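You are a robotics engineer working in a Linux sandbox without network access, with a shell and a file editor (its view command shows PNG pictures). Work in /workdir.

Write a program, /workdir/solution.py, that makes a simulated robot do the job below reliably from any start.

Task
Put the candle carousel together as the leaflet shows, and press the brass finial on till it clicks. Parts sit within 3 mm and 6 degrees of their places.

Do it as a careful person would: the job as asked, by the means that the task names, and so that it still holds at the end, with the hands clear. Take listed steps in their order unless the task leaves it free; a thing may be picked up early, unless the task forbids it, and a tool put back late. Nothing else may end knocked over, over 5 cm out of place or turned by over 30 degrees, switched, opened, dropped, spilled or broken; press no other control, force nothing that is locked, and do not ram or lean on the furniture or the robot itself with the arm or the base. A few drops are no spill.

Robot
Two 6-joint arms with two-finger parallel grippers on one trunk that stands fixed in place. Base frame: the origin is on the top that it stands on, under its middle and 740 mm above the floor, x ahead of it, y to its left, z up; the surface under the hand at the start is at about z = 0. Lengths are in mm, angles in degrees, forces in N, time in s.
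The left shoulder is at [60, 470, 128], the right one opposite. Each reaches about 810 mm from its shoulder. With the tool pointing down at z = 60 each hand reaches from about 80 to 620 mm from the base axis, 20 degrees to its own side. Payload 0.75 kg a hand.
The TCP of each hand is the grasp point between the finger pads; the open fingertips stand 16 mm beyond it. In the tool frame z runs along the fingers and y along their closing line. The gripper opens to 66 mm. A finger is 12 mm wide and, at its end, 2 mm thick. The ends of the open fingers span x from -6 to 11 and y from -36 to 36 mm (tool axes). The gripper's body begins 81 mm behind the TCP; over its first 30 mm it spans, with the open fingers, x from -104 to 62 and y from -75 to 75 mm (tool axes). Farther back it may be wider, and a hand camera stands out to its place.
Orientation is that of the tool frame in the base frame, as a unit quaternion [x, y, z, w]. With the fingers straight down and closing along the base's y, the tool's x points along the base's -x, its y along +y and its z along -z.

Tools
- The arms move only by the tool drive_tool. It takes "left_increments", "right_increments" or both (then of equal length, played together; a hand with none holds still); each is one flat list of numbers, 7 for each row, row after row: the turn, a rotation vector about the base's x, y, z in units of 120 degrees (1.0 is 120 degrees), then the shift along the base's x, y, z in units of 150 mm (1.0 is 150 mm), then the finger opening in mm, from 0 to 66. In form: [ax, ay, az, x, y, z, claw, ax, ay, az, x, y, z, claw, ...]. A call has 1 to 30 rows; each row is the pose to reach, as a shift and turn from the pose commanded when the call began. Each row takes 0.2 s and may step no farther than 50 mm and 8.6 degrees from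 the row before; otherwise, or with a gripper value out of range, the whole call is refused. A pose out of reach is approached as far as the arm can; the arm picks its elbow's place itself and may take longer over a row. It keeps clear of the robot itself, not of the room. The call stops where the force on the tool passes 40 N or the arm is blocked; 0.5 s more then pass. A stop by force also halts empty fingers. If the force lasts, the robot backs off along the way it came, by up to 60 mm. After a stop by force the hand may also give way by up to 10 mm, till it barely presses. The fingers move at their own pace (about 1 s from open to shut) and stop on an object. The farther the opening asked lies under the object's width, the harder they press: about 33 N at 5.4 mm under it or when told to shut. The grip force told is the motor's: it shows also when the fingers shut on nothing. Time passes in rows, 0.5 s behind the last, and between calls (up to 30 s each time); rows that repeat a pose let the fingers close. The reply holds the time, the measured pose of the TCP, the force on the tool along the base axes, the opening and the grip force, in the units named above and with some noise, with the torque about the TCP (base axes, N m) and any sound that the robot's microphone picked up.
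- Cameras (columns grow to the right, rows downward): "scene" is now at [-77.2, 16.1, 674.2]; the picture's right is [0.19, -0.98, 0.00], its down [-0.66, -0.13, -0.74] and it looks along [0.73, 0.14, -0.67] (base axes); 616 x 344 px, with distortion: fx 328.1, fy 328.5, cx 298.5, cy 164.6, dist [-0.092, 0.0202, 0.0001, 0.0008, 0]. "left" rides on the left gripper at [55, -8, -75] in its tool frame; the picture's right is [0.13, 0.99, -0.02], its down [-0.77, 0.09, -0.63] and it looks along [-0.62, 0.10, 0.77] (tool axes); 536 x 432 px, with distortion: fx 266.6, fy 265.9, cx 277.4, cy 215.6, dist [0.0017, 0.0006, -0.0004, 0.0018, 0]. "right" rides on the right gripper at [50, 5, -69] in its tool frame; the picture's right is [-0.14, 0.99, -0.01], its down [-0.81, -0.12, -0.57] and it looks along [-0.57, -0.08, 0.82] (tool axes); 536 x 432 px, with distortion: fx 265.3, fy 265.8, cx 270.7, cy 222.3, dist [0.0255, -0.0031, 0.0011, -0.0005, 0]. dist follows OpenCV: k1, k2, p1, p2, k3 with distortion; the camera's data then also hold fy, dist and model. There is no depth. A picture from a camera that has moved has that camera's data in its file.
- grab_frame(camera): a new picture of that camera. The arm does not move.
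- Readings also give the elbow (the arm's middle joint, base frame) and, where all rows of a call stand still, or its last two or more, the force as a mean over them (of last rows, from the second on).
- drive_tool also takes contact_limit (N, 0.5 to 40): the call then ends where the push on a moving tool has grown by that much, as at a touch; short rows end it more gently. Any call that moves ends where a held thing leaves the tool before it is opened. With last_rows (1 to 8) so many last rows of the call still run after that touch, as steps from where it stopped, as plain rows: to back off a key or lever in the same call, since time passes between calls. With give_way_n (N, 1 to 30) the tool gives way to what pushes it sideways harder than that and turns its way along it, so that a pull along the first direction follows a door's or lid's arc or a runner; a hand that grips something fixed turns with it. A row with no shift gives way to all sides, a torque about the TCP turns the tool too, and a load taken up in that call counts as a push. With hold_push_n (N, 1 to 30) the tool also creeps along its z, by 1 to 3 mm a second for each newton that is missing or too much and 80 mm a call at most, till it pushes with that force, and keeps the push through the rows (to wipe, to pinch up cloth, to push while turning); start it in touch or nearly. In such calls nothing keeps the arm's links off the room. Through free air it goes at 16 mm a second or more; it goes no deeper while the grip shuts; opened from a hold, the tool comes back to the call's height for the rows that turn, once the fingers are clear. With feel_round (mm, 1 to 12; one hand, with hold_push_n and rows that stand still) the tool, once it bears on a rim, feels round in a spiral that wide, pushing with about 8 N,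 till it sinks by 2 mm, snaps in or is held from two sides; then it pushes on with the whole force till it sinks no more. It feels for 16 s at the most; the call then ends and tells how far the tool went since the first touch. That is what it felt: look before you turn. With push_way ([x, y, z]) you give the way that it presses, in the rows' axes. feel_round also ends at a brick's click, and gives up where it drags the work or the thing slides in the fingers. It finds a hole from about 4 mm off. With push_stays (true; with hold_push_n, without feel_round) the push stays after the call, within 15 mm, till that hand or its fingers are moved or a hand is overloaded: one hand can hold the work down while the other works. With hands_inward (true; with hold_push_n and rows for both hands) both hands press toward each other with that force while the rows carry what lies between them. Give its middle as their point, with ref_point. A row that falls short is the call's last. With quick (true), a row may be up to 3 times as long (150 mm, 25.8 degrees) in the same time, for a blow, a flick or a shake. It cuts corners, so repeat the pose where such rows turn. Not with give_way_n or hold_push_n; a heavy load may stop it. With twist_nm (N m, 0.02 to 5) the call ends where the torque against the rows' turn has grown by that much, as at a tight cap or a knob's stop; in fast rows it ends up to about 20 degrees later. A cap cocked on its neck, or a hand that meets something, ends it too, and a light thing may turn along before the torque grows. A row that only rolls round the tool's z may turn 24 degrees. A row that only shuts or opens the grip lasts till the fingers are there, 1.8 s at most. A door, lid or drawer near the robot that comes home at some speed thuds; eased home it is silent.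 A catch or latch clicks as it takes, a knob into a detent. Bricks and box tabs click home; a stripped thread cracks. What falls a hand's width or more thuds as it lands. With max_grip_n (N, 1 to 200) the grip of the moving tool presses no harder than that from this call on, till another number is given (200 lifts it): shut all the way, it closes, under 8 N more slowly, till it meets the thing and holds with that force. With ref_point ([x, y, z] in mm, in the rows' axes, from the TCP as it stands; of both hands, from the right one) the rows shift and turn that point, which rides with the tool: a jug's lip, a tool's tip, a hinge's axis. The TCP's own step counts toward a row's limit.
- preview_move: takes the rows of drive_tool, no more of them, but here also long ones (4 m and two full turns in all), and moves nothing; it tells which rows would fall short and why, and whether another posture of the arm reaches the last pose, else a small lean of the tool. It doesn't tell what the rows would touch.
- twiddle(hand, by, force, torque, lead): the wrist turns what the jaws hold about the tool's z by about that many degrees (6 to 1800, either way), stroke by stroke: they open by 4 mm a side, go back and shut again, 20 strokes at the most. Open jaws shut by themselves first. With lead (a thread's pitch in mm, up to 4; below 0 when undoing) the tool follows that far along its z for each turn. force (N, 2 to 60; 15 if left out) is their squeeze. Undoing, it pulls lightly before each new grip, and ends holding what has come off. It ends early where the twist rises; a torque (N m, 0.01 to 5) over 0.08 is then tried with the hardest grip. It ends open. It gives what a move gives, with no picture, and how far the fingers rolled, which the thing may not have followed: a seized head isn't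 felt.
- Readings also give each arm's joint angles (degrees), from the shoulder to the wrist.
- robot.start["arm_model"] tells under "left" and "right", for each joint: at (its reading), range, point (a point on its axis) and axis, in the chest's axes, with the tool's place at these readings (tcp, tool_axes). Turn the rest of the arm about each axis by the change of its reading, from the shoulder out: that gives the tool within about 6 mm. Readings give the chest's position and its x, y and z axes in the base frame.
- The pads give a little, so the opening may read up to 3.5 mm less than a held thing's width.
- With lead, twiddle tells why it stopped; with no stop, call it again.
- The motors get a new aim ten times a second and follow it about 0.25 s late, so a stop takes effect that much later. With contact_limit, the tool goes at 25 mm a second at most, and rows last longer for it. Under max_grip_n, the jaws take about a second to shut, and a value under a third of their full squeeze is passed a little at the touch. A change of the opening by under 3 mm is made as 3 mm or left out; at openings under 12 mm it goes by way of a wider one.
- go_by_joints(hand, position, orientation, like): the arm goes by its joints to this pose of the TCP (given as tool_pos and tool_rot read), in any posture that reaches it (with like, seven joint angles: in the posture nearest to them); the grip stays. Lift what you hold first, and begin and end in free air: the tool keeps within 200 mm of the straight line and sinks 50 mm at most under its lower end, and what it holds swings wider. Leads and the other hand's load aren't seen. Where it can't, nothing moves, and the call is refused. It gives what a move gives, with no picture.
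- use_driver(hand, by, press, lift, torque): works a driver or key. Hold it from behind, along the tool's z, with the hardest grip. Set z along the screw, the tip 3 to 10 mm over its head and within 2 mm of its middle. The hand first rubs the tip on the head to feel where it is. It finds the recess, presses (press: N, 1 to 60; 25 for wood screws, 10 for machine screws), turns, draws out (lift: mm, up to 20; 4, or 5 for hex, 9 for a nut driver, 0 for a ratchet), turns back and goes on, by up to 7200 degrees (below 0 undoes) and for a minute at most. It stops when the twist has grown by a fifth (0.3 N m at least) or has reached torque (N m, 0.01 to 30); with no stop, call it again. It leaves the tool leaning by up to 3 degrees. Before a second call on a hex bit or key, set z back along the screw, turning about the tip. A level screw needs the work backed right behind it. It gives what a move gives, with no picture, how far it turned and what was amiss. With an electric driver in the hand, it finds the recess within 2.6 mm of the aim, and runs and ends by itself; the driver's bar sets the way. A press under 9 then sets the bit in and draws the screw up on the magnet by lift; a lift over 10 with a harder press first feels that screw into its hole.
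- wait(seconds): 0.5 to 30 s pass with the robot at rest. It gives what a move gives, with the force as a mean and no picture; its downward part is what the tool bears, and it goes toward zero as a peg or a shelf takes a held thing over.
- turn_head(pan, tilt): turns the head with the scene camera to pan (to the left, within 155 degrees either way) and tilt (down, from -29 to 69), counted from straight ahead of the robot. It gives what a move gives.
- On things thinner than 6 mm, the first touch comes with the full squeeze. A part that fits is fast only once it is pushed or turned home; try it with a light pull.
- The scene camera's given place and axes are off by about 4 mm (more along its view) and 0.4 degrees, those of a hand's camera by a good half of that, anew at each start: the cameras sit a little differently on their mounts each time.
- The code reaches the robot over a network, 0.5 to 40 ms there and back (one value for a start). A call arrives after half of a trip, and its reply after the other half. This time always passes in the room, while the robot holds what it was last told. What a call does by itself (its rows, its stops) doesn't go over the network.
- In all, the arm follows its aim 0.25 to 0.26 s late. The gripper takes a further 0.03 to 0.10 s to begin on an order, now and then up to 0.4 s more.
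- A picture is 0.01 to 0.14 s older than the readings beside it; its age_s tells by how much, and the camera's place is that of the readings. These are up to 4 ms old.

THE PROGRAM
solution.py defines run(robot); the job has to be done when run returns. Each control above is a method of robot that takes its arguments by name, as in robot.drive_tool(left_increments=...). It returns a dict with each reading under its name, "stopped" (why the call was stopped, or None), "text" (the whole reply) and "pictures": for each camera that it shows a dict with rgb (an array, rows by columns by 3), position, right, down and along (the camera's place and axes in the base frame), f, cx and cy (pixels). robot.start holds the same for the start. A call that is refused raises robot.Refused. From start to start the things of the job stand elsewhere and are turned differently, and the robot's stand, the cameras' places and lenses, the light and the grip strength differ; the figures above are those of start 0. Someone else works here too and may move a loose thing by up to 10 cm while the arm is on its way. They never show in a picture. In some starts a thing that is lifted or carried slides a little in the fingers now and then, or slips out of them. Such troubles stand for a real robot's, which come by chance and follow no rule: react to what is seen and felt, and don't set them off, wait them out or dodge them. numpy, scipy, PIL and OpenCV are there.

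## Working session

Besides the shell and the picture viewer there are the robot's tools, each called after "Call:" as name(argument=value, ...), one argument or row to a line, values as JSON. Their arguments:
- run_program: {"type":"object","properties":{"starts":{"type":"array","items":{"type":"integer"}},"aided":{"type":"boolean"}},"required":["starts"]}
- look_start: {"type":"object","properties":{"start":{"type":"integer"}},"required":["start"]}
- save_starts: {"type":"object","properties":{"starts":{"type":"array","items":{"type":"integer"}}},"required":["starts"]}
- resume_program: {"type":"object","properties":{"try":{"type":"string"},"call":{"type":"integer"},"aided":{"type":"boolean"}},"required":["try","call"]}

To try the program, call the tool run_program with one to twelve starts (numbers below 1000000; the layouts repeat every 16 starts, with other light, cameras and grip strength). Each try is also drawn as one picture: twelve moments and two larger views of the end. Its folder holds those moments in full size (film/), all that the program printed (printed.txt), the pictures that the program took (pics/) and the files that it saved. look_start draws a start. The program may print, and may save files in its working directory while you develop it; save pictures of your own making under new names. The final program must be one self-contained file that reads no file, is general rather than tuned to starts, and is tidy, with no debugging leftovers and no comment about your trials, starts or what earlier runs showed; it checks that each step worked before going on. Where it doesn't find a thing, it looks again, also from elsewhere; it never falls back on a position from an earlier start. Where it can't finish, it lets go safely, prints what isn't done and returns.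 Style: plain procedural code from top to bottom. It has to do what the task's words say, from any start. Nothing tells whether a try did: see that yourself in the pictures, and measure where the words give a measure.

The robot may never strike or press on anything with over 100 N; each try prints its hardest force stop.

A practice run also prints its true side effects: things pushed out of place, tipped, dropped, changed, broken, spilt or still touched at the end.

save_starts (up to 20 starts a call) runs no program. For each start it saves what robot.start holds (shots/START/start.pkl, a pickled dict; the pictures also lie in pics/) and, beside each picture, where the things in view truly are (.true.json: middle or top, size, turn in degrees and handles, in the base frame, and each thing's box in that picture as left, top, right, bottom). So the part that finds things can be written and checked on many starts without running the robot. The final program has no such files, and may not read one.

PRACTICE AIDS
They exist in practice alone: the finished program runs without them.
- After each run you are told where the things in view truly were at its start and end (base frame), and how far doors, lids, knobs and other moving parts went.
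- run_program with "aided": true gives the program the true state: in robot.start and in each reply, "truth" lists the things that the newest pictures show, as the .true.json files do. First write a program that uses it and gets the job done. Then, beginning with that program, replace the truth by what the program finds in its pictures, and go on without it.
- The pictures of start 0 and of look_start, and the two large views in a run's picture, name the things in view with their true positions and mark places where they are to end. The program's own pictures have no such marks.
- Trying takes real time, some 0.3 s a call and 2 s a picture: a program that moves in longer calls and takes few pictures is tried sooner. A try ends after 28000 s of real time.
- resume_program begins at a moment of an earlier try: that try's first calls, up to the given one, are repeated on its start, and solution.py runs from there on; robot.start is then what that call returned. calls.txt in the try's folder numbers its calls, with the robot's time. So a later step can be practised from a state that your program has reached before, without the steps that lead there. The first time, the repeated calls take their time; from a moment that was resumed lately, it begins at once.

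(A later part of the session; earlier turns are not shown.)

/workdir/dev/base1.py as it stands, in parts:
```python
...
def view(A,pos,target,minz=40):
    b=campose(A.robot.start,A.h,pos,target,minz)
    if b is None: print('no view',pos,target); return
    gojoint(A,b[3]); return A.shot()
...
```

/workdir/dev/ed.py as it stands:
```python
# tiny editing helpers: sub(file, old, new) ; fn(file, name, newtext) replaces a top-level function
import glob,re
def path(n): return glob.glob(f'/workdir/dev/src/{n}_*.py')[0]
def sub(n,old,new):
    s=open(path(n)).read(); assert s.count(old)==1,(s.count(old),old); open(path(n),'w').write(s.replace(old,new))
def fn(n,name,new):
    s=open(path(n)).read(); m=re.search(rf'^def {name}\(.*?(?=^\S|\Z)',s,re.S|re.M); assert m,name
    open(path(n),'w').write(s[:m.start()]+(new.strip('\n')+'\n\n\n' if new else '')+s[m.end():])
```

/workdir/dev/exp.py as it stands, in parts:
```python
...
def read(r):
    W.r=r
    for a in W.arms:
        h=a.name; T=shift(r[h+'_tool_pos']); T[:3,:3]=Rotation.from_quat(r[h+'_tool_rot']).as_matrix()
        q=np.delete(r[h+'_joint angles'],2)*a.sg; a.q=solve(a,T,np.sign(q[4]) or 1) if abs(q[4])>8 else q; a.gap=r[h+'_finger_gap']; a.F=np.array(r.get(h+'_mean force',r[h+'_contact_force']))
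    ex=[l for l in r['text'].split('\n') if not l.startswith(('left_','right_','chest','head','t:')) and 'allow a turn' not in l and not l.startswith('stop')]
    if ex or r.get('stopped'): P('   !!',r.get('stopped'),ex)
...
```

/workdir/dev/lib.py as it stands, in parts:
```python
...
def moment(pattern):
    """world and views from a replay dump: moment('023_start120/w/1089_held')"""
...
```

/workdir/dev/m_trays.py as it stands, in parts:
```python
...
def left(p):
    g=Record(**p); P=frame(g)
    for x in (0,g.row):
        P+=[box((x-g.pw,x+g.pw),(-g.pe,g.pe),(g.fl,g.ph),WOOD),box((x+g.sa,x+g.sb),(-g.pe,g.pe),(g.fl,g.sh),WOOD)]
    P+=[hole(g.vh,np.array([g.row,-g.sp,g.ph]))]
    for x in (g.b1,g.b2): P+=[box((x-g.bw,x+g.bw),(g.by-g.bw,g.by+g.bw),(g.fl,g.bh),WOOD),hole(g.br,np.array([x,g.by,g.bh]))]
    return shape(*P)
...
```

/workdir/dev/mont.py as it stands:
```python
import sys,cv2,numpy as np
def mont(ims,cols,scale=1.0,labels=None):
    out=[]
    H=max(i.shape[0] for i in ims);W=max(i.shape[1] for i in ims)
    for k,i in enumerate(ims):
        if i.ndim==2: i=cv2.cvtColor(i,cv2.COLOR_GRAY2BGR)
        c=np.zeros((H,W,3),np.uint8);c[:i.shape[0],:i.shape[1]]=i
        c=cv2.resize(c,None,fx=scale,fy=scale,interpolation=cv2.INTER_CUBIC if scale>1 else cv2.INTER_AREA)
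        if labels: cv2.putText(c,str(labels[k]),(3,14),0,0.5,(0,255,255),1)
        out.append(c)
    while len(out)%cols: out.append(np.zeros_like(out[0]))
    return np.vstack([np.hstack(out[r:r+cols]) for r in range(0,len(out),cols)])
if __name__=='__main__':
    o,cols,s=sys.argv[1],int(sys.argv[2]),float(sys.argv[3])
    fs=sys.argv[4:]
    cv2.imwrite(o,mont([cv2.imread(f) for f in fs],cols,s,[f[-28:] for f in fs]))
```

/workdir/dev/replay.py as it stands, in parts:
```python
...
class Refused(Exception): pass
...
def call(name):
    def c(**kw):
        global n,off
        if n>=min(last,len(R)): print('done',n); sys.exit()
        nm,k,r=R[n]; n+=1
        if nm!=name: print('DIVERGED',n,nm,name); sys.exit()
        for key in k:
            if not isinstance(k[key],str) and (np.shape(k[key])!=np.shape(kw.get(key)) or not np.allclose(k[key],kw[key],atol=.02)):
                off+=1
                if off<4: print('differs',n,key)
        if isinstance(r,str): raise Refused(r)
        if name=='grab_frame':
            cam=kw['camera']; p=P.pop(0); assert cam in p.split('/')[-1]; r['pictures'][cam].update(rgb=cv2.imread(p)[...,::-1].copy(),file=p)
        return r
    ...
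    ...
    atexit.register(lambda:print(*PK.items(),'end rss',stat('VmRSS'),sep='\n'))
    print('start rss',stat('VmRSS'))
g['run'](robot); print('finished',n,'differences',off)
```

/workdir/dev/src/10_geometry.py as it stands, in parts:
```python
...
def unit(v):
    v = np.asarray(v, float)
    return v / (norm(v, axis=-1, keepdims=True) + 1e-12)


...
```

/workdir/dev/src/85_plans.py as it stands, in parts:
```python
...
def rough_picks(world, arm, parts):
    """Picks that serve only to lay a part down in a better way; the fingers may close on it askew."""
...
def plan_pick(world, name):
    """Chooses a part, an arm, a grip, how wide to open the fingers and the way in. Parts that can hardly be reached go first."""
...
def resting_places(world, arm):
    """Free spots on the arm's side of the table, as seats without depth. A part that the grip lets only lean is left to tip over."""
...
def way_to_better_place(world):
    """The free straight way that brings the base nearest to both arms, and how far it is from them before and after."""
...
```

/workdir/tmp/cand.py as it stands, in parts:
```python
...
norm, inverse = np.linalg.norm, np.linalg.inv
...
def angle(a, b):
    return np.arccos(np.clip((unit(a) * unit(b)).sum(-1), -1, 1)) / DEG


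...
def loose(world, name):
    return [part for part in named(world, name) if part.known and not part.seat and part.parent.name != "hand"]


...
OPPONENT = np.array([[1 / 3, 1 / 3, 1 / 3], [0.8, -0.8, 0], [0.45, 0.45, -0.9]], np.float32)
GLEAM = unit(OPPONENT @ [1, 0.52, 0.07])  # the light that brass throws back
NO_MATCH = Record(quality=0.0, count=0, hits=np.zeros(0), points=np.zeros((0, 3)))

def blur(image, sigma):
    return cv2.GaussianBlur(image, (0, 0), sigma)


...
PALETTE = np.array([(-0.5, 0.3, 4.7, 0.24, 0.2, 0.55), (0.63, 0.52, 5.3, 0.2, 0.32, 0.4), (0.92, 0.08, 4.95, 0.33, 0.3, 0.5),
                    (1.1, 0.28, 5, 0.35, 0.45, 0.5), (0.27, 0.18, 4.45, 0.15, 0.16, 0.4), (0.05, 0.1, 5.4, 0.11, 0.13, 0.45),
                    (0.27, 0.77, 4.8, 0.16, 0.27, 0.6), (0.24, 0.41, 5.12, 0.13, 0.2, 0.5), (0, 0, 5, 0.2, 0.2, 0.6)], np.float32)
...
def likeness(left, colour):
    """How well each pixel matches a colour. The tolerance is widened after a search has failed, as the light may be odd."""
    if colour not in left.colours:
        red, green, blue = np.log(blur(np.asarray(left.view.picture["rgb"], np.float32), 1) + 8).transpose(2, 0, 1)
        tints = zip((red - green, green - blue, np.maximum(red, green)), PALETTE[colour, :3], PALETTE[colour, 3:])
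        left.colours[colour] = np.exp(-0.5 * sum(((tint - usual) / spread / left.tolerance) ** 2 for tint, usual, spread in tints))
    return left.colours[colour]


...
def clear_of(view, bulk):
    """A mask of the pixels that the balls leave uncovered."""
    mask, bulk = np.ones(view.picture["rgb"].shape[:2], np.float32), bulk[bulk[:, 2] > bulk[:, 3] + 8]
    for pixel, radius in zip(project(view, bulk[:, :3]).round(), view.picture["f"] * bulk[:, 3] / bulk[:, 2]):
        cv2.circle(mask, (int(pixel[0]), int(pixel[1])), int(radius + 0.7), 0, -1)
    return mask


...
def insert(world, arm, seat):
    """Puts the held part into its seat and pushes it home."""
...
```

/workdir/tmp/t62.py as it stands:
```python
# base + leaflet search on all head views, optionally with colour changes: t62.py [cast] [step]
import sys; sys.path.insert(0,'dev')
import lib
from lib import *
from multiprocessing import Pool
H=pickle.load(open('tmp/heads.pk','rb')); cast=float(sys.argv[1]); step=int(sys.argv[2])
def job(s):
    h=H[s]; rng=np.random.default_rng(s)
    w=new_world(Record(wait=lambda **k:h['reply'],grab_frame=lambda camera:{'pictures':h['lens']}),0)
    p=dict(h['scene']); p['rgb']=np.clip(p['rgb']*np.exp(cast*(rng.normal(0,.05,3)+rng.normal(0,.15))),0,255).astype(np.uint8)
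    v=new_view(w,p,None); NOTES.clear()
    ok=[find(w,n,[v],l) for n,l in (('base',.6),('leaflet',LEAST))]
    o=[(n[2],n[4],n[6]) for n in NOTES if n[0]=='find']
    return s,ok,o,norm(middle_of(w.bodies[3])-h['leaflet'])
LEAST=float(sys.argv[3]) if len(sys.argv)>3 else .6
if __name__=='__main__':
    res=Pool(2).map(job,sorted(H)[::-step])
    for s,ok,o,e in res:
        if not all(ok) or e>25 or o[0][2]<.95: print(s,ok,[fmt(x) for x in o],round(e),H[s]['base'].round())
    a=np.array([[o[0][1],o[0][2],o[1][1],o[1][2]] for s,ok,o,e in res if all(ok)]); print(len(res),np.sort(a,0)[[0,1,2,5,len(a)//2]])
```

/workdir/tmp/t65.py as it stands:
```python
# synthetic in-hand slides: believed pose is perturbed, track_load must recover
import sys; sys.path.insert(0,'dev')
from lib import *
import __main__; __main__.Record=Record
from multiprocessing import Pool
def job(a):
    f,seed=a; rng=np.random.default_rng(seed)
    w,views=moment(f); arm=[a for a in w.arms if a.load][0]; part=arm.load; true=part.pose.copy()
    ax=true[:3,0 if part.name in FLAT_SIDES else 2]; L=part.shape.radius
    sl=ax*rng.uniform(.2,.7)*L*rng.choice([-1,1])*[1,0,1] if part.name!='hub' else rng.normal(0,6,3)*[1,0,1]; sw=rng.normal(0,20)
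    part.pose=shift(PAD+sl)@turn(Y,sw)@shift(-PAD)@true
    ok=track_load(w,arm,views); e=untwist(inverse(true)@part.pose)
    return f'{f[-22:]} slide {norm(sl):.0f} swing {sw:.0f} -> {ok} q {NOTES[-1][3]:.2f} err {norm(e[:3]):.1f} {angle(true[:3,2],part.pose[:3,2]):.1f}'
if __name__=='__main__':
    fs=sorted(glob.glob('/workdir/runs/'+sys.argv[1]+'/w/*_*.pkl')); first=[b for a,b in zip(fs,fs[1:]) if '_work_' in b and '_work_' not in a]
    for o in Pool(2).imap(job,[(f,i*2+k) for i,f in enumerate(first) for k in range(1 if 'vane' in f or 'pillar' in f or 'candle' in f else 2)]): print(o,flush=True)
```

```bash
cd /workdir && grep -n "grain(\|\.grain\|\.light\|\.free\b\|\.open\b\|likeness" dev/src/*.py | grep -v "gate.free" | cut -c1-170; cat tmp/m1.txt | tr '\n' ' '
```

```text
dev/src/50_seeing.py:33:    view.light = blur(rgb ** 2.2, 0.6) @ OPPONENT.T
dev/src/50_seeing.py:37:    view.grain = {0: np.dstack([xx - yy, 2 * xy]) / (xx + yy + 0.02 ** 2)[..., None]}
dev/src/50_seeing.py:41:def grain(view, sigma):
dev/src/50_seeing.py:43:    if sigma not in view.grain:
dev/src/50_seeing.py:44:        view.grain[sigma] = blur(view.grain[0], sigma) * np.float32(np.hypot(1, sigma / 2))
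dev/src/50_seeing.py:45:    return view.grain[sigma]
dev/src/50_seeing.py:136:    profile = sum(read_at(view.light, spots + along[:, None] * k, cv2.INTER_CUBIC) for k in (-1.2, 0, 1.2))
dev/src/50_seeing.py:141:    clarity = np.maximum(0, (read_at(grain(view, 0), spots[:, 2:-2]) * doubled(along)[:, None]).sum(2))
dev/src/50_seeing.py:168:        score = sum((read_at(grain(view, sigma), pixels + (J @ errs.T).transpose(2, 0, 1)) * normals).sum((1, 2))
dev/src/60_search.py:14:def likeness(left, colour):
dev/src/60_search.py:47:            score += (read_at(grain(view, 1.5), pixels) * doubled(np.gradient(pixels, axis=1))).sum((1, 2))
dev/src/60_search.py:75:    border = np.zeros_like(grain(view, 0))
dev/src/60_search.py:81:    novel *= (border * grain(view, 0)).sum(2) <= 0.8 * norm(grain(view, 0), axis=2)
dev/src/60_search.py:82:    return Record(view=view, back=back, open=clear_of(view, view.robot), free=free, grain={0: grain(view, 0) * novel[..., None]},
dev/src/60_search.py:99:            edged = (read_at(grain(left, sigma), pixels) * doubled(onward - pixels)).sum(2)
dev/src/60_search.py:101:            painted = sum(read_at(likeness(left, colour), inside) * (form.paint[spots][side] == colour)
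dev/src/60_search.py:103:            painted = (painted * read_at(left.free, inside)).mean(1)
dev/src/60_search.py:106:            weights[seen] += weight * read_at(left.open, inside).mean(1) ** 2
dev/src/60_search.py:115:        inside, around = (read_at(left.view.light, pixels)[..., 0] + 0.004 for pixels in (inner, outer))
dev/src/60_search.py:116:        total += (np.tanh(3 * (around - inside) / (around + inside)) * read_at(left.open, inner)).mean(1)
dev/src/60_search.py:145:        busy = 0.05 + blur(norm(left.grain[0], axis=2), 4) if name not in FURNITURE else 1
dev/src/60_search.py:146:        total += read_at(blur(likeness(left, form.paint.min()) * left.free, 2) * busy, pixels)
dev/src/60_search.py:147:        weights += read_at(left.free, pixels)
start rss 89 Looking again, as the vane is not where it was. Looking again, as the vane is not where it was put. Looking again, as the vane is not where it was put. The carousel is complete, with the finial pressed home. finished 1268 differences 0 ('other', (819, 0, 1142)) ('route', (708, 708, 1267)) ('route+', (11, 634, 1169)) ('find', (708, 708, 1266)) ('find+', (114, 271, 56)) ('find_table_edges', (155, 137, 7)) ('find_table_edges+', (18, 137, 7)) ('viewpoint', (741, 645, 1259)) ('viewpoint+', (96, 645, 1259)) ('grips', (698, 698, 1209)) ('grips+', (0, 698, 1209)) ('stations', (716, 693, 1142)) ('stations+', (133, 463, 458)) ('track_load', (698, 698, 1204)) ('track_load+', (11, 641, 984)) ('resting_places', (746, 657, 1154)) ('resting_places+', (89, 657, 1154)) end rss 642 
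```

```bash
cd /workdir && python3 - <<'E'
import sys; sys.path.insert(0,'dev')
from ed import *
fn(50,'read_at','''
def packed(image):
    """An image of figures up to about one, in half the memory."""
    return (image / QUANTUM).astype(np.int16)


def read_at(image, pixels, how=cv2.INTER_LINEAR):
    return cv2.remap(image, pixels.astype(np.float32), None, how) * (QUANTUM if image.dtype == np.int16 else 1)
''')
sub(50,'NO_MATCH = ','QUANTUM = np.float32(5e-5)\nNO_MATCH = ')
sub(50,'view.light = blur(rgb ** 2.2, 0.6) @ OPPONENT.T','view.light = packed(blur(rgb ** 2.2, 0.6) @ OPPONENT.T)')
sub(50,'{0: np.dstack([xx - yy, 2 * xy]) / (xx + yy + 0.02 ** 2)[..., None]}','{0: packed(np.dstack([xx - yy, 2 * xy]) / (xx + yy + 0.02 ** 2)[..., None])}')
fn(50,'grain','''
def grain_at(view, pixels, sigma):
    """How clearly an edge passes within about sigma of the pixels, with its normal as a doubled angle."""
    if sigma not in view.grain:
        view.grain[sigma] = blur(view.grain[0], sigma)[::2, ::2].copy()
    return read_at(view.grain[sigma], pixels / 2 if sigma else pixels) * np.float32(np.hypot(1, sigma / 2))
''')
sub(50,'read_at(grain(view, 0), spots[:, 2:-2])','grain_at(view, spots[:, 2:-2], 0)')
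sub(50,'read_at(grain(view, sigma), pixels + (J @ errs.T).transpose(2, 0, 1))','grain_at(view, pixels + (J @ errs.T).transpose(2, 0, 1), sigma)')
sub(60,'read_at(grain(view, 1.5), pixels)','grain_at(view, pixels, 1.5)')
sub(60,'read_at(grain(left, sigma), pixels)','grain_at(left, pixels, sigma)')
sub(60,'''    border = np.zeros_like(grain(view, 0))
''','''    grain, border = view.grain[0] * QUANTUM, np.zeros_like(view.grain[0], np.float32)
''')
sub(60,'(border * grain(view, 0)).sum(2) <= 0.8 * norm(grain(view, 0), axis=2)','(border * grain).sum(2) <= 0.8 * norm(grain, axis=2)')
sub(60,'''open=clear_of(view, view.robot), free=free, grain={0: grain(view, 0) * novel[..., None]},
                  colours={}''','''open=packed(clear_of(view, view.robot)), free=packed(free),
                  grain={0: packed(grain * novel[..., None])}, colours={}''')
sub(60,'''        tints = zip((red - green, green - blue, np.maximum(red, green)), PALETTE[colour, :3], PALETTE[colour, 3:])
        left.colours[colour] = np.exp(-0.5 * sum(((tint - usual) / spread / left.tolerance) ** 2 for tint, usual, spread in tints))
''','''        tints = zip((red - green, green - blue, np.maximum(red, green)), PALETTE[colour, :3], PALETTE[colour, 3:] * left.tolerance)
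        left.colours[colour] = packed(np.exp(-0.5 * sum(((tint - usual) / spread) ** 2 for tint, usual, spread in tints)))
''')
sub(60,'norm(left.grain[0], axis=2)','norm(left.grain[0] * QUANTUM, axis=2)')
sub(60,'blur(likeness(left, form.paint.min()) * left.free, 2)','blur(likeness(left, form.paint.min()) * QUANTUM * (left.free > 0), 2)')
s=open('dev/replay.py').read().replace("nm,k,r=R[n]; n+=1","nm,k,r=R[n]; R[n]=None; n+=1").replace("print('start rss',stat('VmRSS'))","print('start rss',stat('VmRSS'),'file',stat('RssFile'))"); open('dev/replay.py','w').write(s)
E
cat dev/src/*.py dev/head.py > tmp/cand.py; (NP=1 timeout 560 python3 tmp/t7.py '038_start*' > tmp/t7.txt 2>&1 &) ; SRC=/workdir/tmp/cand.py MEM=1 timeout 570 python3 dev/replay.py 038_start221 330 | tr '\n' ' '; sleep 200; cat tmp/t7.txt
```

```text
start rss 89 file 41 differs 8 position differs 8 orientation differs 8 like Starting over, as a move stopped short: None. DIVERGED 11 grab_frame wait ('other', (147, 0, 9)) ('route', (147, 147, 9)) ('route+', (13, 119, 7)) ('find', (127, 125, 7)) ('find+', (2, 125, 7)) ('find_table_edges', (151, 127, 7)) ('find_table_edges+', (24, 127, 7)) ('viewpoint', (147, 147, 9)) ('viewpoint+', (1, 118, 7)) end rss 136 038/209(1) 108s old 19 new 19 | MISS vane [np.float64(8.0)]
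038/210(2) 79s old 20 new 20
```

```bash
cd /workdir && python3 - <<'E'
import sys; sys.path.insert(0,'dev')
from ed import *
fn(50,'behind_balls','''
def behind_balls(bulk, points):
    """Which of the points lie behind the balls, as seen from the origin."""
    along = unit(points) @ bulk[:, :3].T
    nearest = np.clip(along, 15, norm(points, axis=1)[:, None])
    return (nearest * (nearest - 2 * along) < (bulk[:, 3] + 0.7) ** 2 - (bulk[:, :3] ** 2).sum(1)).any(1)
''')
E
timeout 560 python3 tmp/t7.py '038_start*' '037_start*'
```

```text
038/209(1) 72s old 19 new 19 | MISS vane [np.float64(8.0)]
038/210(2) 54s old 20 new 20
038/211(3) 74s old 20 new 20
038/213(5) 84s old 19 new 20
038/214(6) 57s old 20 new 20
038/216(8) 72s old 20 new 20
038/221(13) 62s old 20 new 20
038/244(4) 64s old 20 new 20
037/201(9) 63s old 20 new 20
037/205(13) 71s old 19 new 20
037/206(14) 56s old 20 new 20
037/207(15) 56s old 20 new 20
037/208(0) 62s old 20 new 20
037/220(12) 60s old 20 new 20
037/228(4) 70s old 14 new 14 | MISS pillar [np.float64(1.0), np.float64(263.0), np.float64(86.0), np.float64(103.0), np.float64(89.0), np.float64(54.0)] | MISS pillar [np.float64(1.0), np.float64(263.0), np.float64(86.0), np.float64(103.0), np.float64(89.0), np.float64(54.0)] | MISS pillar [np.float64(1.0), np.float64(263.0), np.float64(86.0), np.float64(103.0), np.float64(89.0), np.float64(54.0)] | MISS candle [np.float64(1.0), np.float64(5.0), np.float64(3.0)] | MISS candle [np.float64(1.0), np.float64(5.0), np.float64(3.0)] | MISS candle [np.float64(1.0), np.float64(5.0), np.float64(3.0)]
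037/247(7) 59s old 20 new 20
```

```bash
cd /workdir && python3 tmp/t65.py 037_start206 | awk '{n++; if ($7!="True" || $11>1.5) print; else ok++} END{print ok"/"n" recovered"}'; python3 tmp/t62.py 0.7 3 .63 | tail -8; cat > tmp/t67.py <<'E'
import sys; sys.path.insert(0,'dev')
from lib import *
import __main__; __main__.Record=Record
import tracemalloc
def peak(nm,f):
    tracemalloc.start(); t=time.time(); r=f(); print(nm,tracemalloc.get_traced_memory()[1]>>20,'MB',round(time.time()-t,1),'s',len(r) if isinstance(r,list) else ''); tracemalloc.stop()
for nm in ('spindle','tree','pillar','hub','vane','finial'):
    w,v=moment(sorted(glob.glob(f'/workdir/runs/037_start206/w/*_held_{nm}.pkl'))[0]); arm=[a for a in w.arms if a.load][0]
    peak(nm+' rest',lambda:resting_places(w,arm))
    w,v=moment(sorted(glob.glob(f'/workdir/runs/037_start206/w/*_pick_{nm}.pkl'))[0])
    peak(nm+' pick',lambda:plan_pick(w,nm)); peak(nm+' rough',lambda:list(rough_picks(w,w.arms[arm.name=='right'],loose(w,nm)[:1])))
peak('base',lambda:way_to_better_place(w))
E
python3 tmp/t67.py | paste - - -
```

```text
26/26 recovered
29 [[0.54 1.12 0.78 0.95]
 [0.55 1.18 0.79 0.95]
 [0.55 1.19 0.79 0.95]
 [0.57 1.21 0.81 0.97]
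 [0.58 1.27 0.85 1.04]]
spindle rest 33 MB 0.5 s 400	spindle pick 16 MB 2.8 s 	spindle rough 55 MB 2.8 s 60
tree rest 16 MB 0.2 s 59	tree pick 19 MB 4.8 s 	tree rough 55 MB 1.6 s 60
pillar rest 16 MB 0.3 s 307	pillar pick 18 MB 11.0 s 	pillar rough 55 MB 1.5 s 60
hub rest 32 MB 0.4 s 400	hub pick 18 MB 1.4 s 	hub rough 55 MB 0.9 s 60
vane rest 16 MB 0.3 s 151	vane pick 58 MB 4.0 s 	vane rough 55 MB 1.9 s 60
finial rest 16 MB 0.2 s 400	finial pick 16 MB 1.7 s 	finial rough 55 MB 1.7 s 60
base 2 MB 0.1 s 		
```

Call:
run_program(
  starts=[225,226,227,229,230,232,238,239,253,260],
)

```text
start 225: the program ran to its end; ended at 1773 s after 1133 calls; force stops 0; side effects: none; picture: runs/040_start225/film.png
truly, at the start (base frame, mm): carousel base middle [453.0, 30.0, 15.0], turned 81.0 degrees; turned pillar middle [344.0, -333.0, 69.0], turned 83.0 degrees; little candle middle [411.0, -341.0, 38.0], turned 83.0 degrees; turned pillar middle [351.0, -270.0, 69.0], turned 83.0 degrees; little candle middle [419.0, -279.0, 38.0], turned 83.0 degrees; turned pillar middle [359.0, -208.0, 69.0], turned 83.0 degrees; little candle middle [426.0, -216.0, 38.0], turned 83.0 degrees; turned pillar middle [367.0, -146.0, 69.0], turned 140.0 degrees; little candle middle [410.0, -165.0, 38.0], turned -119.0 degrees; spindle turntable middle [543.0, -334.0, 80.0], turned 83.0 degrees; top cross middle [560.0, -199.0, 15.0], turned 83.0 degrees; little fir tree middle [646.0, 407.0, 37.0], turned -32.0 degrees; toadstool middle [525.0, 482.0, 20.0], turned -12.0 degrees; vane hub middle [416.0, 503.0, 1.0], turned 15.0 degrees; carousel vane middle [460.0, 183.0, 22.0], turned -177.0 degrees; carousel vane middle [471.0, 268.0, 22.0], turned -178.0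 degrees
truly, at the end (base frame, mm): carousel base middle [420.0, 18.0, 15.0], turned -26.0 degrees; turned pillar middle [485.0, 41.0, 72.0], turned -121.0 degrees; little candle middle [501.0, -22.0, 57.0], turned -73.0 degrees; turned pillar middle [354.0, -5.0, 72.0], turned -126.0 degrees; little candle middle [381.0, -63.0, 57.0], turned -149.0 degrees; turned pillar middle [397.0, 84.0, 72.0], turned -150.0 degrees; little candle middle [339.0, 57.0, 57.0], turned -125.0 degrees; turned pillar middle [443.0, -47.0, 72.0], turned -4.0 degrees; little candle middle [459.0, 99.0, 57.0], turned 112.0 degrees; spindle turntable middle [420.0, 18.0, 99.0], turned 116.0 degrees; top cross middle [420.0, 18.0, 131.0], turned 64.0 degrees; little fir tree middle [435.0, -11.0, 58.0], turned 120.0 degrees; toadstool middle [406.0, 47.0, 49.0], turned 114.0 degrees; vane hub middle [420.0, 18.0, 158.0], turned 125.0 degrees; carousel vane middle [352.0, 11.0, 167.0], turned -174.0 degrees; carousel vane middle [489.0, 24.0, 167.0], turned 5.0 degrees
Looking again, as the hub slipped out of the fingers.
The carousel is complete, with the finial pressed home.

start 226: the program ran to its end; ended at 1721 s after 1128 calls; force stops 0; side effects: none; picture: runs/040_start226/film.png
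truly, at the start (base frame, mm): carousel base middle [466.0, -62.0, 11.0], turned 91.0 degrees; turned pillar middle [423.0, -436.0, 61.0], turned 87.0 degrees; little candle middle [485.0, -440.0, 32.0], turned 87.0 degrees; turned pillar middle [426.0, -379.0, 61.0], turned 87.0 degrees; little candle middle [488.0, -382.0, 32.0], turned 87.0 degrees; turned pillar middle [429.0, -321.0, 61.0], turned 87.0 degrees; little candle middle [491.0, -325.0, 32.0], turned 87.0 degrees; turned pillar middle [432.0, -264.0, 61.0], turned 87.0 degrees; little candle middle [494.0, -267.0, 32.0], turned 87.0 degrees; spindle turntable middle [606.0, -425.0, 71.0], turned 87.0 degrees; top cross middle [612.0, -301.0, 11.0], turned 87.0 degrees; little fir tree middle [441.0, 321.0, 31.0], turned 137.0 degrees; toadstool middle [392.0, 372.0, 15.0], turned 65.0 degrees; vane hub middle [659.0, 416.0, -2.0], turned -111.0 degrees; carousel vane middle [494.0, 115.0, 17.0], turned -179.0 degrees; carousel vane middle [492.0, 175.0, 17.0], turned -179.0 degrees
truly, at the end (base frame, mm): carousel base middle [449.0, -38.0, 11.0], turned -20.0 degrees; turned pillar middle [392.0, -65.0, 63.0], turned 37.0 degrees; little candle middle [421.0, -116.0, 49.0], turned -7.0 degrees; turned pillar middle [422.0, 19.0, 63.0], turned -94.0 degrees; little candle middle [527.0, -66.0, 49.0], turned -57.0 degrees; turned pillar middle [507.0, -11.0, 63.0], turned 21.0 degrees; little candle middle [477.0, 40.0, 49.0], turned 20.0 degrees; turned pillar middle [477.0, -96.0, 63.0], turned 70.0 degrees; little candle middle [372.0, -11.0, 49.0], turned 43.0 degrees; spindle turntable middle [449.0, -38.0, 88.0], turned 109.0 degrees; top cross middle [449.0, -39.0, 118.0], turned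 160.0 degrees; little fir tree middle [459.0, -66.0, 50.0], turned -168.0 degrees; toadstool middle [440.0, -10.0, 42.0], turned -140.0 degrees; vane hub middle [449.0, -38.0, 142.0], turned -116.0 degrees; carousel vane middle [386.0, -42.0, 151.0], turned -176.0 degrees; carousel vane middle [422.0, -95.0, 151.0], turned -116.0 degrees
The carousel is complete, with the finial pressed home.

start 227: the program ran to its end; ended at 1905 s after 1154 calls; force stops 0; side effects: none; picture: runs/040_start227/film.png
truly, at the start (base frame, mm): carousel base middle [442.0, -65.0, 15.0], turned 75.0 degrees; turned pillar middle [324.0, -430.0, 67.0], turned 83.0 degrees; little candle middle [390.0, -437.0, 37.0], turned 83.0 degrees; turned pillar middle [331.0, -369.0, 67.0], turned 83.0 degrees; little candle middle [397.0, -376.0, 37.0], turned 83.0 degrees; turned pillar middle [338.0, -308.0, 67.0], turned 83.0 degrees; little candle middle [404.0, -315.0, 37.0], turned 83.0 degrees; turned pillar middle [345.0, -247.0, 67.0], turned -177.0 degrees; little candle middle [391.0, -255.0, 37.0], turned 119.0 degrees; spindle turntable middle [520.0, -430.0, 78.0], turned 83.0 degrees; top cross middle [535.0, -297.0, 15.0], turned 83.0 degrees; little fir tree middle [580.0, 291.0, 36.0], turned -41.0 degrees; toadstool middle [417.0, 312.0, 28.0], turned -68.0 degrees; vane hub middle [512.0, 401.0, 0.0], turned -139.0 degrees; carousel vane middle [426.0, 112.0, 22.0], turned -32.0 degrees; carousel vane middle [439.0, 174.0, 21.0], turned 169.0 degrees
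truly, at the end (base frame, mm): carousel base middle [421.0, -58.0, 15.0], turned 42.0 degrees; turned pillar middle [425.0, 10.0, 70.0], turned -25.0 degrees; little candle middle [487.0, 1.0, 55.0], turned 25.0 degrees; turned pillar middle [488.0, -62.0, 70.0], turned -63.0 degrees; little candle middle [479.0, -124.0, 55.0], turned -42.0 degrees; turned pillar middle [352.0, -54.0, 70.0], turned 136.0 degrees; little candle middle [362.0, 8.0, 55.0], turned 39.0 degrees; turned pillar middle [417.0, -126.0, 70.0], turned 40.0 degrees; little candle middle [354.0, -117.0, 55.0], turned 131.0 degrees; spindle turntable middle [421.0, -58.0, 96.0], turned -178.0 degrees; top cross middle [421.0, -57.0, 128.0], turned -138.0 degrees; little fir tree middle [452.0, -57.0, 57.0], turned 132.0 degrees; toadstool middle [389.0, -59.0, 48.0], turned 156.0 degrees; vane hub middle [421.0, -58.0, 155.0], turned -2.0 degrees; carousel vane middle [389.0, 2.0, 164.0], turned 118.0 degrees; carousel vane middle [457.0, -1.0, 164.0], turned 58.0 degrees
Looking again, as the right arm has no free way.
Looking again, as a move stopped short: stopped in row 4 (left hand): the held thing left the tool; the commanded pose is now the measured one.
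The carousel is complete, with the finial pressed home.

start 229: the program ran to its end; ended at 1613 s after 1015 calls; force stops 0; side effects: none; picture: runs/040_start229/film.png
truly, at the start (base frame, mm): carousel base middle [416.0, -99.0, 18.0], turned 84.0 degrees; turned pillar middle [326.0, -457.0, 70.0], turned 86.0 degrees; little candle middle [392.0, -462.0, 40.0], turned 86.0 degrees; turned pillar middle [331.0, -397.0, 70.0], turned 86.0 degrees; little candle middle [396.0, -401.0, 40.0], turned 86.0 degrees; turned pillar middle [335.0, -336.0, 70.0], turned 86.0 degrees; little candle middle [400.0, -341.0, 40.0], turned 86.0 degrees; turned pillar middle [339.0, -276.0, 70.0], turned 48.0 degrees; little candle middle [385.0, -274.0, 40.0], turned -90.0 degrees; spindle turntable middle [519.0, -449.0, 81.0], turned 86.0 degrees; top cross middle [529.0, -318.0, 18.0], turned 86.0 degrees; little fir tree middle [471.0, 231.0, 39.0], turned -5.0 degrees; toadstool middle [447.0, 354.0, 23.0], turned -176.0 degrees; vane hub middle [574.0, 353.0, 4.0], turned -64.0 degrees; carousel vane middle [419.0, 66.0, 25.0], turned 173.0 degrees; carousel vane middle [426.0, 128.0, 25.0], turned 174.0 degrees
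truly, at the end (base frame, mm): carousel base middle [416.0, -99.0, 18.0], turned 84.0 degrees; turned pillar middle [468.0, -56.0, 73.0], turned 130.0 degrees; little candle middle [425.0, -13.0, 58.0], turned 13.0 degrees; turned pillar middle [364.0, -141.0, 73.0], turned -164.0 degrees; little candle middle [502.0, -108.0, 58.0], turned -29.0 degrees; turned pillar middle [374.0, -47.0, 73.0], turned 169.0 degrees; little candle middle [329.0, -90.0, 58.0], turned -58.0 degrees; turned pillar middle [459.0, -151.0, 73.0], turned -101.0 degrees; little candle middle [408.0, -185.0, 58.0], turned -54.0 degrees; spindle turntable middle [416.0, -99.0, 99.0], turned 37.0 degrees; top cross middle [416.0, -99.0, 130.0], turned 84.0 degrees; little fir tree middle [441.0, -80.0, 59.0], turned -167.0 degrees; toadstool middle [391.0, -118.0, 51.0], turned -72.0 degrees; vane hub middle [416.0, -99.0, 156.0], turned 57.0 degrees; carousel vane middle [446.0, -159.0, 165.0], turned -63.0 degrees; carousel vane middle [483.0, -102.0, 165.0], turned -3.0 degrees
The carousel is complete, with the finial pressed home.

start 230: the program ran to its end; ended at 1859 s after 1195 calls; force stops 0; side effects: none; picture: runs/040_start230/film.png
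truly, at the start (base frame, mm): carousel base middle [466.0, -40.0, 15.0], turned 91.0 degrees; turned pillar middle [414.0, -400.0, 67.0], turned 94.0 degrees; little candle middle [478.0, -396.0, 37.0], turned 94.0 degrees; turned pillar middle [410.0, -341.0, 67.0], turned 94.0 degrees; little candle middle [474.0, -336.0, 37.0], turned 94.0 degrees; turned pillar middle [406.0, -281.0, 67.0], turned 94.0 degrees; little candle middle [470.0, -276.0, 37.0], turned 94.0 degrees; turned pillar middle [401.0, -221.0, 67.0], turned -70.0 degrees; little candle middle [466.0, -217.0, 37.0], turned -145.0 degrees; spindle turntable middle [601.0, -366.0, 77.0], turned 94.0 degrees; top cross middle [592.0, -236.0, 15.0], turned 94.0 degrees; little fir tree middle [614.0, 459.0, 28.0], turned 147.0 degrees; toadstool middle [440.0, 428.0, 20.0], turned -71.0 degrees; vane hub middle [532.0, 427.0, 1.0], turned -162.0 degrees; carousel vane middle [463.0, 142.0, 22.0], turned -7.0 degrees; carousel vane middle [424.0, 216.0, 22.0], turned -176.0 degrees
truly, at the end (base frame, mm): carousel base middle [420.0, -4.0, 15.0], turned -29.0 degrees; turned pillar middle [483.0, 14.0, 70.0], turned -128.0 degrees; little candle middle [495.0, -45.0, 55.0], turned 74.0 degrees; turned pillar middle [356.0, -22.0, 70.0], turned -104.0 degrees; little candle middle [378.0, -79.0, 55.0], turned 120.0 degrees; turned pillar middle [402.0, 60.0, 70.0], turned -91.0 degrees; little candle middle [462.0, 71.0, 55.0], turned -5.0 degrees; turned pillar middle [438.0, -67.0, 70.0], turned 145.0 degrees; little candle middle [345.0, 39.0, 55.0], turned 149.0 degrees; spindle turntable middle [420.0, -4.0, 95.0], turned 103.0 degrees; top cross middle [420.0, -4.0, 126.0], turned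 61.0 degrees; little fir tree middle [427.0, -33.0, 56.0], turned 10.0 degrees; toadstool middle [413.0, 26.0, 48.0], turned 39.0 degrees; vane hub middle [420.0, -3.0, 152.0], turned -177.0 degrees; carousel vane middle [355.0, -8.0, 160.0], turned -177.0 degrees; carousel vane middle [450.0, 55.0, 160.0], turned 63.0 degrees
The carousel is complete, with the finial pressed home.

start 232: the program ran to its end; ended at 2013 s after 1291 calls; force stops 0; side effects: none; picture: runs/040_start232/film.png
truly, at the start (base frame, mm): carousel base middle [463.0, -82.0, 13.0], turned 76.0 degrees; turned pillar middle [328.0, -432.0, 61.0], turned 83.0 degrees; little candle middle [388.0, -439.0, 33.0], turned 83.0 degrees; turned pillar middle [335.0, -377.0, 61.0], turned 83.0 degrees; little candle middle [395.0, -384.0, 33.0], turned 83.0 degrees; turned pillar middle [341.0, -321.0, 61.0], turned 83.0 degrees; little candle middle [401.0, -328.0, 33.0], turned 83.0 degrees; turned pillar middle [348.0, -266.0, 61.0], turned 83.0 degrees; little candle middle [408.0, -273.0, 33.0], turned 83.0 degrees; spindle turntable middle [506.0, -433.0, 70.0], turned 83.0 degrees; top cross middle [520.0, -312.0, 13.0], turned 83.0 degrees; little fir tree middle [488.0, 394.0, 25.0], turned 163.0 degrees; toadstool middle [409.0, 385.0, 17.0], turned -129.0 degrees; vane hub middle [620.0, 381.0, 0.0], turned -40.0 degrees; carousel vane middle [445.0, 123.0, 19.0], turned 177.0 degrees; carousel vane middle [449.0, 181.0, 19.0], turned 177.0 degrees
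truly, at the end (base frame, mm): carousel base middle [408.0, -22.0, 13.0], turned -33.0 degrees; turned pillar middle [469.0, -10.0, 64.0], turned 142.0 degrees; little candle middle [475.0, -66.0, 50.0], turned -45.0 degrees; turned pillar middle [421.0, -83.0, 64.0], turned -133.0 degrees; little candle middle [451.0, 45.0, 50.0], turned -46.0 degrees; turned pillar middle [395.0, 38.0, 64.0], turned 116.0 degrees; little candle middle [364.0, -89.0, 50.0], turned -120.0 degrees; turned pillar middle [347.0, -35.0, 64.0], turned -106.0 degrees; little candle middle [340.0, 22.0, 50.0], turned 11.0 degrees; spindle turntable middle [408.0, -23.0, 87.0], turned -77.0 degrees; top cross middle [408.0, -22.0, 116.0], turned 147.0 degrees; little fir tree middle [414.0, -51.0, 51.0], turned 61.0 degrees; toadstool middle [401.0, 6.0, 43.0], turned -85.0 degrees; vane hub middle [408.0, -22.0, 140.0], turned -174.0 degrees; carousel vane middle [444.0, -72.0, 148.0], turned -54.0 degrees; carousel vane middle [433.0, 34.0, 148.0], turned 66.0 degrees
Looking again, as the vane is not where it was put.
The carousel is complete, with the finial pressed home.

start 238: the program ran to its end; ended at 1892 s after 1240 calls; force stops 0; side effects: none; picture: runs/040_start238/film.png
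truly, at the start (base frame, mm): carousel base middle [429.0, 7.0, 16.0], turned 95.0 degrees; turned pillar middle [422.0, -358.0, 66.0], turned 94.0 degrees; little candle middle [485.0, -354.0, 37.0], turned 94.0 degrees; turned pillar middle [418.0, -300.0, 66.0], turned 94.0 degrees; little candle middle [481.0, -296.0, 37.0], turned 94.0 degrees; turned pillar middle [414.0, -241.0, 66.0], turned 94.0 degrees; little candle middle [477.0, -237.0, 37.0], turned 94.0 degrees; turned pillar middle [410.0, -183.0, 66.0], turned -15.0 degrees; little candle middle [451.0, -183.0, 37.0], turned -152.0 degrees; spindle turntable middle [605.0, -325.0, 76.0], turned 94.0 degrees; top cross middle [597.0, -198.0, 16.0], turned 94.0 degrees; little fir tree middle [563.0, 472.0, 28.0], turned 18.0 degrees; toadstool middle [392.0, 372.0, 18.0], turned -75.0 degrees; vane hub middle [319.0, 457.0, 2.0], turned -171.0 degrees; carousel vane middle [428.0, 192.0, 22.0], turned -172.0 degrees; carousel vane middle [420.0, 252.0, 22.0], turned -172.0 degrees
truly, at the end (base frame, mm): carousel base middle [425.0, -1.0, 16.0], turned 147.0 degrees; turned pillar middle [488.0, 12.0, 69.0], turned 76.0 degrees; little candle middle [471.0, 69.0, 54.0], turned 160.0 degrees; turned pillar middle [361.0, -15.0, 69.0], turned 87.0 degrees; little candle middle [354.0, 45.0, 54.0], turned 27.0 degrees; turned pillar middle [411.0, 62.0, 69.0], turned -114.0 degrees; little candle middle [380.0, -71.0, 55.0], turned 139.0 degrees; turned pillar middle [438.0, -65.0, 69.0], turned 176.0 degrees; little candle middle [496.0, -47.0, 54.0], turned -33.0 degrees; spindle turntable middle [425.0, -2.0, 94.0], turned 91.0 degrees; top cross middle [424.0, -1.0, 124.0], turned 57.0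 degrees; little fir tree middle [425.0, 29.0, 56.0], turned -41.0 degrees; toadstool middle [425.0, -32.0, 48.0], turned -17.0 degrees; vane hub middle [425.0, -2.0, 149.0], turned -54.0 degrees; carousel vane middle [361.0, -8.0, 158.0], turned -174.0 degrees; carousel vane middle [490.0, 5.0, 158.0], turned 6.0 degrees
Looking again, as a move stopped short: stopped in row 4 (left hand): the held thing left the tool; the commanded pose is now the measured one.
The carousel is complete, with the finial pressed home.

start 239: the program ran to its end; ended at 1742 s after 1118 calls; force stops 0; side effects: none; picture: runs/040_start239/film.png
truly, at the start (base frame, mm): carousel base middle [462.0, -2.0, 16.0], turned 106.0 degrees; turned pillar middle [346.0, -344.0, 64.0], turned 86.0 degrees; little candle middle [406.0, -349.0, 36.0], turned 86.0 degrees; turned pillar middle [350.0, -289.0, 64.0], turned 86.0 degrees; little candle middle [410.0, -293.0, 36.0], turned 86.0 degrees; turned pillar middle [354.0, -234.0, 64.0], turned 86.0 degrees; little candle middle [414.0, -238.0, 36.0], turned 86.0 degrees; turned pillar middle [358.0, -178.0, 64.0], turned -28.0 degrees; little candle middle [400.0, -186.0, 36.0], turned -45.0 degrees; spindle turntable middle [523.0, -337.0, 73.0], turned 86.0 degrees; top cross middle [532.0, -217.0, 16.0], turned 86.0 degrees; little fir tree middle [440.0, 455.0, 28.0], turned 107.0 degrees; toadstool middle [383.0, 467.0, 20.0], turned 73.0 degrees; vane hub middle [511.0, 470.0, 3.0], turned -85.0 degrees; carousel vane middle [453.0, 205.0, 22.0], turned -179.0 degrees; carousel vane middle [452.0, 262.0, 22.0], turned -179.0 degrees
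truly, at the end (base frame, mm): carousel base middle [414.0, 5.0, 16.0], turned -144.0 degrees; turned pillar middle [353.0, 15.0, 66.0], turned 31.0 degrees; little candle middle [478.0, 52.0, 53.0], turned 120.0 degrees; little candle middle [349.0, -42.0, 53.0], turned 14.0 degrees; turned pillar middle [404.0, -55.0, 66.0], turned -44.0 degrees; little candle middle [366.0, 69.0, 53.0], turned 133.0 degrees; turned pillar middle [423.0, 66.0, 66.0], turned -159.0 degrees; spindle turntable middle [413.0, 5.0, 90.0], turned -30.0 degrees; top cross middle [414.0, 5.0, 119.0], turned 126.0 degrees; little fir tree middle [389.0, 19.0, 54.0], turned -6.0 degrees; vane hub middle [413.0, 5.0, 143.0], turned 67.0 degrees; carousel vane middle [389.0, -51.0, 151.0], turned -113.0 degrees; carousel vane middle [438.0, 61.0, 150.0], turned 67.0 degrees; carousel vane middle [450.0, -44.0, 151.0], turned -53.0 degrees; carousel vane middle [377.0, 54.0, 151.0], turned 127.0 degrees; carousel vane middle [474.0, 12.0, 151.0], turned 7.0 degrees
The carousel is complete, with the finial pressed home.

start 253: the program ran to its end; ended at 1876 s after 1217 calls; force stops 0; side effects: none; picture: runs/040_start253/film.png
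truly, at the start (base frame, mm): carousel base middle [467.0, -42.0, 16.0], turned 99.0 degrees; turned pillar middle [434.0, -395.0, 64.0], turned 89.0 degrees; little candle middle [496.0, -396.0, 36.0], turned 89.0 degrees; turned pillar middle [435.0, -338.0, 64.0], turned 89.0 degrees; little candle middle [496.0, -339.0, 36.0], turned 89.0 degrees; turned pillar middle [435.0, -282.0, 64.0], turned 89.0 degrees; little candle middle [497.0, -282.0, 36.0], turned 89.0 degrees; turned pillar middle [456.0, -212.0, 63.0], turned 127.0 degrees; little candle middle [498.0, -225.0, 36.0], turned 137.0 degrees; spindle turntable middle [614.0, -376.0, 74.0], turned 89.0 degrees; top cross middle [616.0, -253.0, 16.0], turned 89.0 degrees; toadstool middle [601.0, 455.0, 20.0], turned -70.0 degrees; vane hub middle [509.0, 448.0, 2.0], turned 25.0 degrees; carousel vane middle [456.0, 159.0, 22.0], turned -15.0 degrees; carousel vane middle [453.0, 218.0, 22.0], turned -177.0 degrees; carousel vane middle [450.0, 277.0, 22.0], turned -177.0 degrees
truly, at the end (base frame, mm): carousel base middle [445.0, 0.0, 16.0], turned -166.0 degrees; turned pillar middle [477.0, 54.0, 67.0], turned -120.0 degrees; little candle middle [426.0, 79.0, 53.0], turned -150.0 degrees; turned pillar middle [499.0, -33.0, 67.0], turned 131.0 degrees; little candle middle [366.0, -19.0, 53.0], turned 89.0 degrees; turned pillar middle [391.0, 33.0, 67.0], turned -72.0 degrees; little candle middle [464.0, -79.0, 53.0], turned -166.0 degrees; turned pillar middle [412.0, -54.0, 67.0], turned -115.0 degrees; little candle middle [524.0, 20.0, 53.0], turned -43.0 degrees; spindle turntable middle [445.0, 0.0, 91.0], turned 135.0 degrees; top cross middle [444.0, 1.0, 121.0], turned 104.0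 degrees; little fir tree middle [424.0, 20.0, 54.0], turned 18.0 degrees; toadstool middle [466.0, -21.0, 46.0], turned 34.0 degrees; vane hub middle [445.0, 0.0, 145.0], turned -17.0 degrees; carousel vane middle [431.0, 61.0, 153.0], turned 103.0 degrees; carousel vane middle [399.0, -43.0, 153.0], turned -137.0 degrees
Looking again, as the pillar is not where it was.
The carousel is complete, with the finial pressed home.

start 260: the program ran to its end; ended at 1867 s after 1127 calls; force stops 0; side effects: none; picture: runs/040_start260/film.png
truly, at the start (base frame, mm): carousel base middle [469.0, -103.0, 21.0], turned 76.0 degrees; turned pillar middle [361.0, -460.0, 72.0], turned 87.0 degrees; little candle middle [425.0, -463.0, 42.0], turned 87.0 degrees; turned pillar middle [364.0, -400.0, 72.0], turned 87.0 degrees; little candle middle [429.0, -403.0, 42.0], turned 87.0 degrees; turned pillar middle [367.0, -340.0, 72.0], turned 87.0 degrees; little candle middle [432.0, -344.0, 42.0], turned 87.0 degrees; turned pillar middle [370.0, -281.0, 72.0], turned 87.0 degrees; little candle middle [435.0, -284.0, 42.0], turned 87.0 degrees; spindle turntable middle [551.0, -448.0, 82.0], turned 87.0 degrees; top cross middle [558.0, -319.0, 21.0], turned 87.0 degrees; little fir tree middle [437.0, 377.0, 34.0], turned -142.0 degrees; toadstool middle [375.0, 377.0, 25.0], turned -137.0 degrees; vane hub middle [528.0, 365.0, 7.0], turned -75.0 degrees; carousel vane middle [508.0, 59.0, 27.0], turned 19.0 degrees; carousel vane middle [455.0, 135.0, 27.0], turned -178.0 degrees
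truly, at the end (base frame, mm): carousel base middle [415.0, -92.0, 21.0], turned 20.0 degrees; turned pillar middle [443.0, -32.0, 75.0], turned -45.0 degrees; little candle middle [496.0, -63.0, 60.0], turned 16.0 degrees; turned pillar middle [355.0, -63.0, 75.0], turned -69.0 degrees; little candle middle [386.0, -11.0, 60.0], turned 37.0 degrees; turned pillar middle [475.0, -120.0, 75.0], turned -50.0 degrees; little candle middle [444.0, -173.0, 60.0], turned 171.0 degrees; turned pillar middle [387.0, -152.0, 75.0], turned -40.0 degrees; little candle middle [334.0, -120.0, 61.0], turned 72.0 degrees; spindle turntable middle [415.0, -92.0, 100.0], turned -20.0 degrees; top cross middle [415.0, -92.0, 131.0], turned 110.0 degrees; little fir tree middle [443.0, -102.0, 61.0], turned -47.0 degrees; toadstool middle [386.0, -81.0, 53.0], turned 63.0 degrees; vane hub middle [415.0, -92.0, 157.0], turned 57.0 degrees; carousel vane middle [385.0, -33.0, 165.0], turned 117.0 degrees; carousel vane middle [481.0, -95.0, 165.0], turned -3.0 degrees
The carousel is complete, with the finial pressed home.
```

```bash
cd /workdir; kill $(cat tmp/mem.pid) 2>/dev/null; cmp solution.py dev/final_040.py && echo same; wc solution.py; ls runs | tail -14; ls runs/040_start225*; for d in runs/040_*; do echo == $d; cat $d/printed.txt | tail -12; done
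```

```text
same
  2337  15026 118068 solution.py
039_start223
039_start224
039_start236
039_start237
040_start225
040_start226
040_start227
040_start229
040_start230
040_start232
040_start238
040_start239
040_start253
040_start260
calls.txt
film
film.png
pics
printed.txt
solution.py
== runs/040_start225
Looking again, as the hub slipped out of the fingers.
The carousel is complete, with the finial pressed home.
== runs/040_start226
The carousel is complete, with the finial pressed home.
== runs/040_start227
Looking again, as the right arm has no free way.
Looking again, as a move stopped short: stopped in row 4 (left hand): the held thing left the tool; the commanded pose is now the measured one.
The carousel is complete, with the finial pressed home.
== runs/040_start229
The carousel is complete, with the finial pressed home.
== runs/040_start230
The carousel is complete, with the finial pressed home.
== runs/040_start232
Looking again, as the vane is not where it was put.
The carousel is complete, with the finial pressed home.
== runs/040_start238
Looking again, as a move stopped short: stopped in row 4 (left hand): the held thing left the tool; the commanded pose is now the measured one.
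The carousel is complete, with the finial pressed home.
== runs/040_start239
The carousel is complete, with the finial pressed home.
== runs/040_start253
Looking again, as the pillar is not where it was.
The carousel is complete, with the finial pressed home.
== runs/040_start260
The carousel is complete, with the finial pressed home.
```

```bash
cd /workdir; ls runs/040_start225/film; python3 - <<'E'
from PIL import Image, ImageDraw
import glob
ds=sorted(glob.glob('runs/040_start*'))
ims=[]
for d in ds:
    im=Image.open(d+'/film.png').convert('RGB')
    ims.append((d[-3:],im))
print(ims[0][1].size)
for d in ds[:1]:
    for f in sorted(glob.glob(d+'/film/*')):
        try: print(f, Image.open(f).size)
        except Exception as e: print(f)
E
```

```text
00_0s.png
01_35s.png
02_140s.png
03_227s.png
04_348s.png
05_556s.png
06_831s.png
07_987s.png
08_1166s.png
09_1338s.png
10_1631s.png
11_1773s.png
(1280, 1000)
runs/040_start225/film/00_0s.png (640, 400)
runs/040_start225/film/01_35s.png (640, 400)
runs/040_start225/film/02_140s.png (640, 400)
runs/040_start225/film/03_227s.png (640, 400)
runs/040_start225/film/04_348s.png (640, 400)
runs/040_start225/film/05_556s.png (640, 400)
runs/040_start225/film/06_831s.png (640, 400)
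runs/040_start225/film/07_987s.png (640, 400)
runs/040_start225/film/08_1166s.png (640, 400)
runs/040_start225/film/09_1338s.png (640, 400)
runs/040_start225/film/10_1631s.png (640, 400)
runs/040_start225/film/11_1773s.png (640, 400)
```

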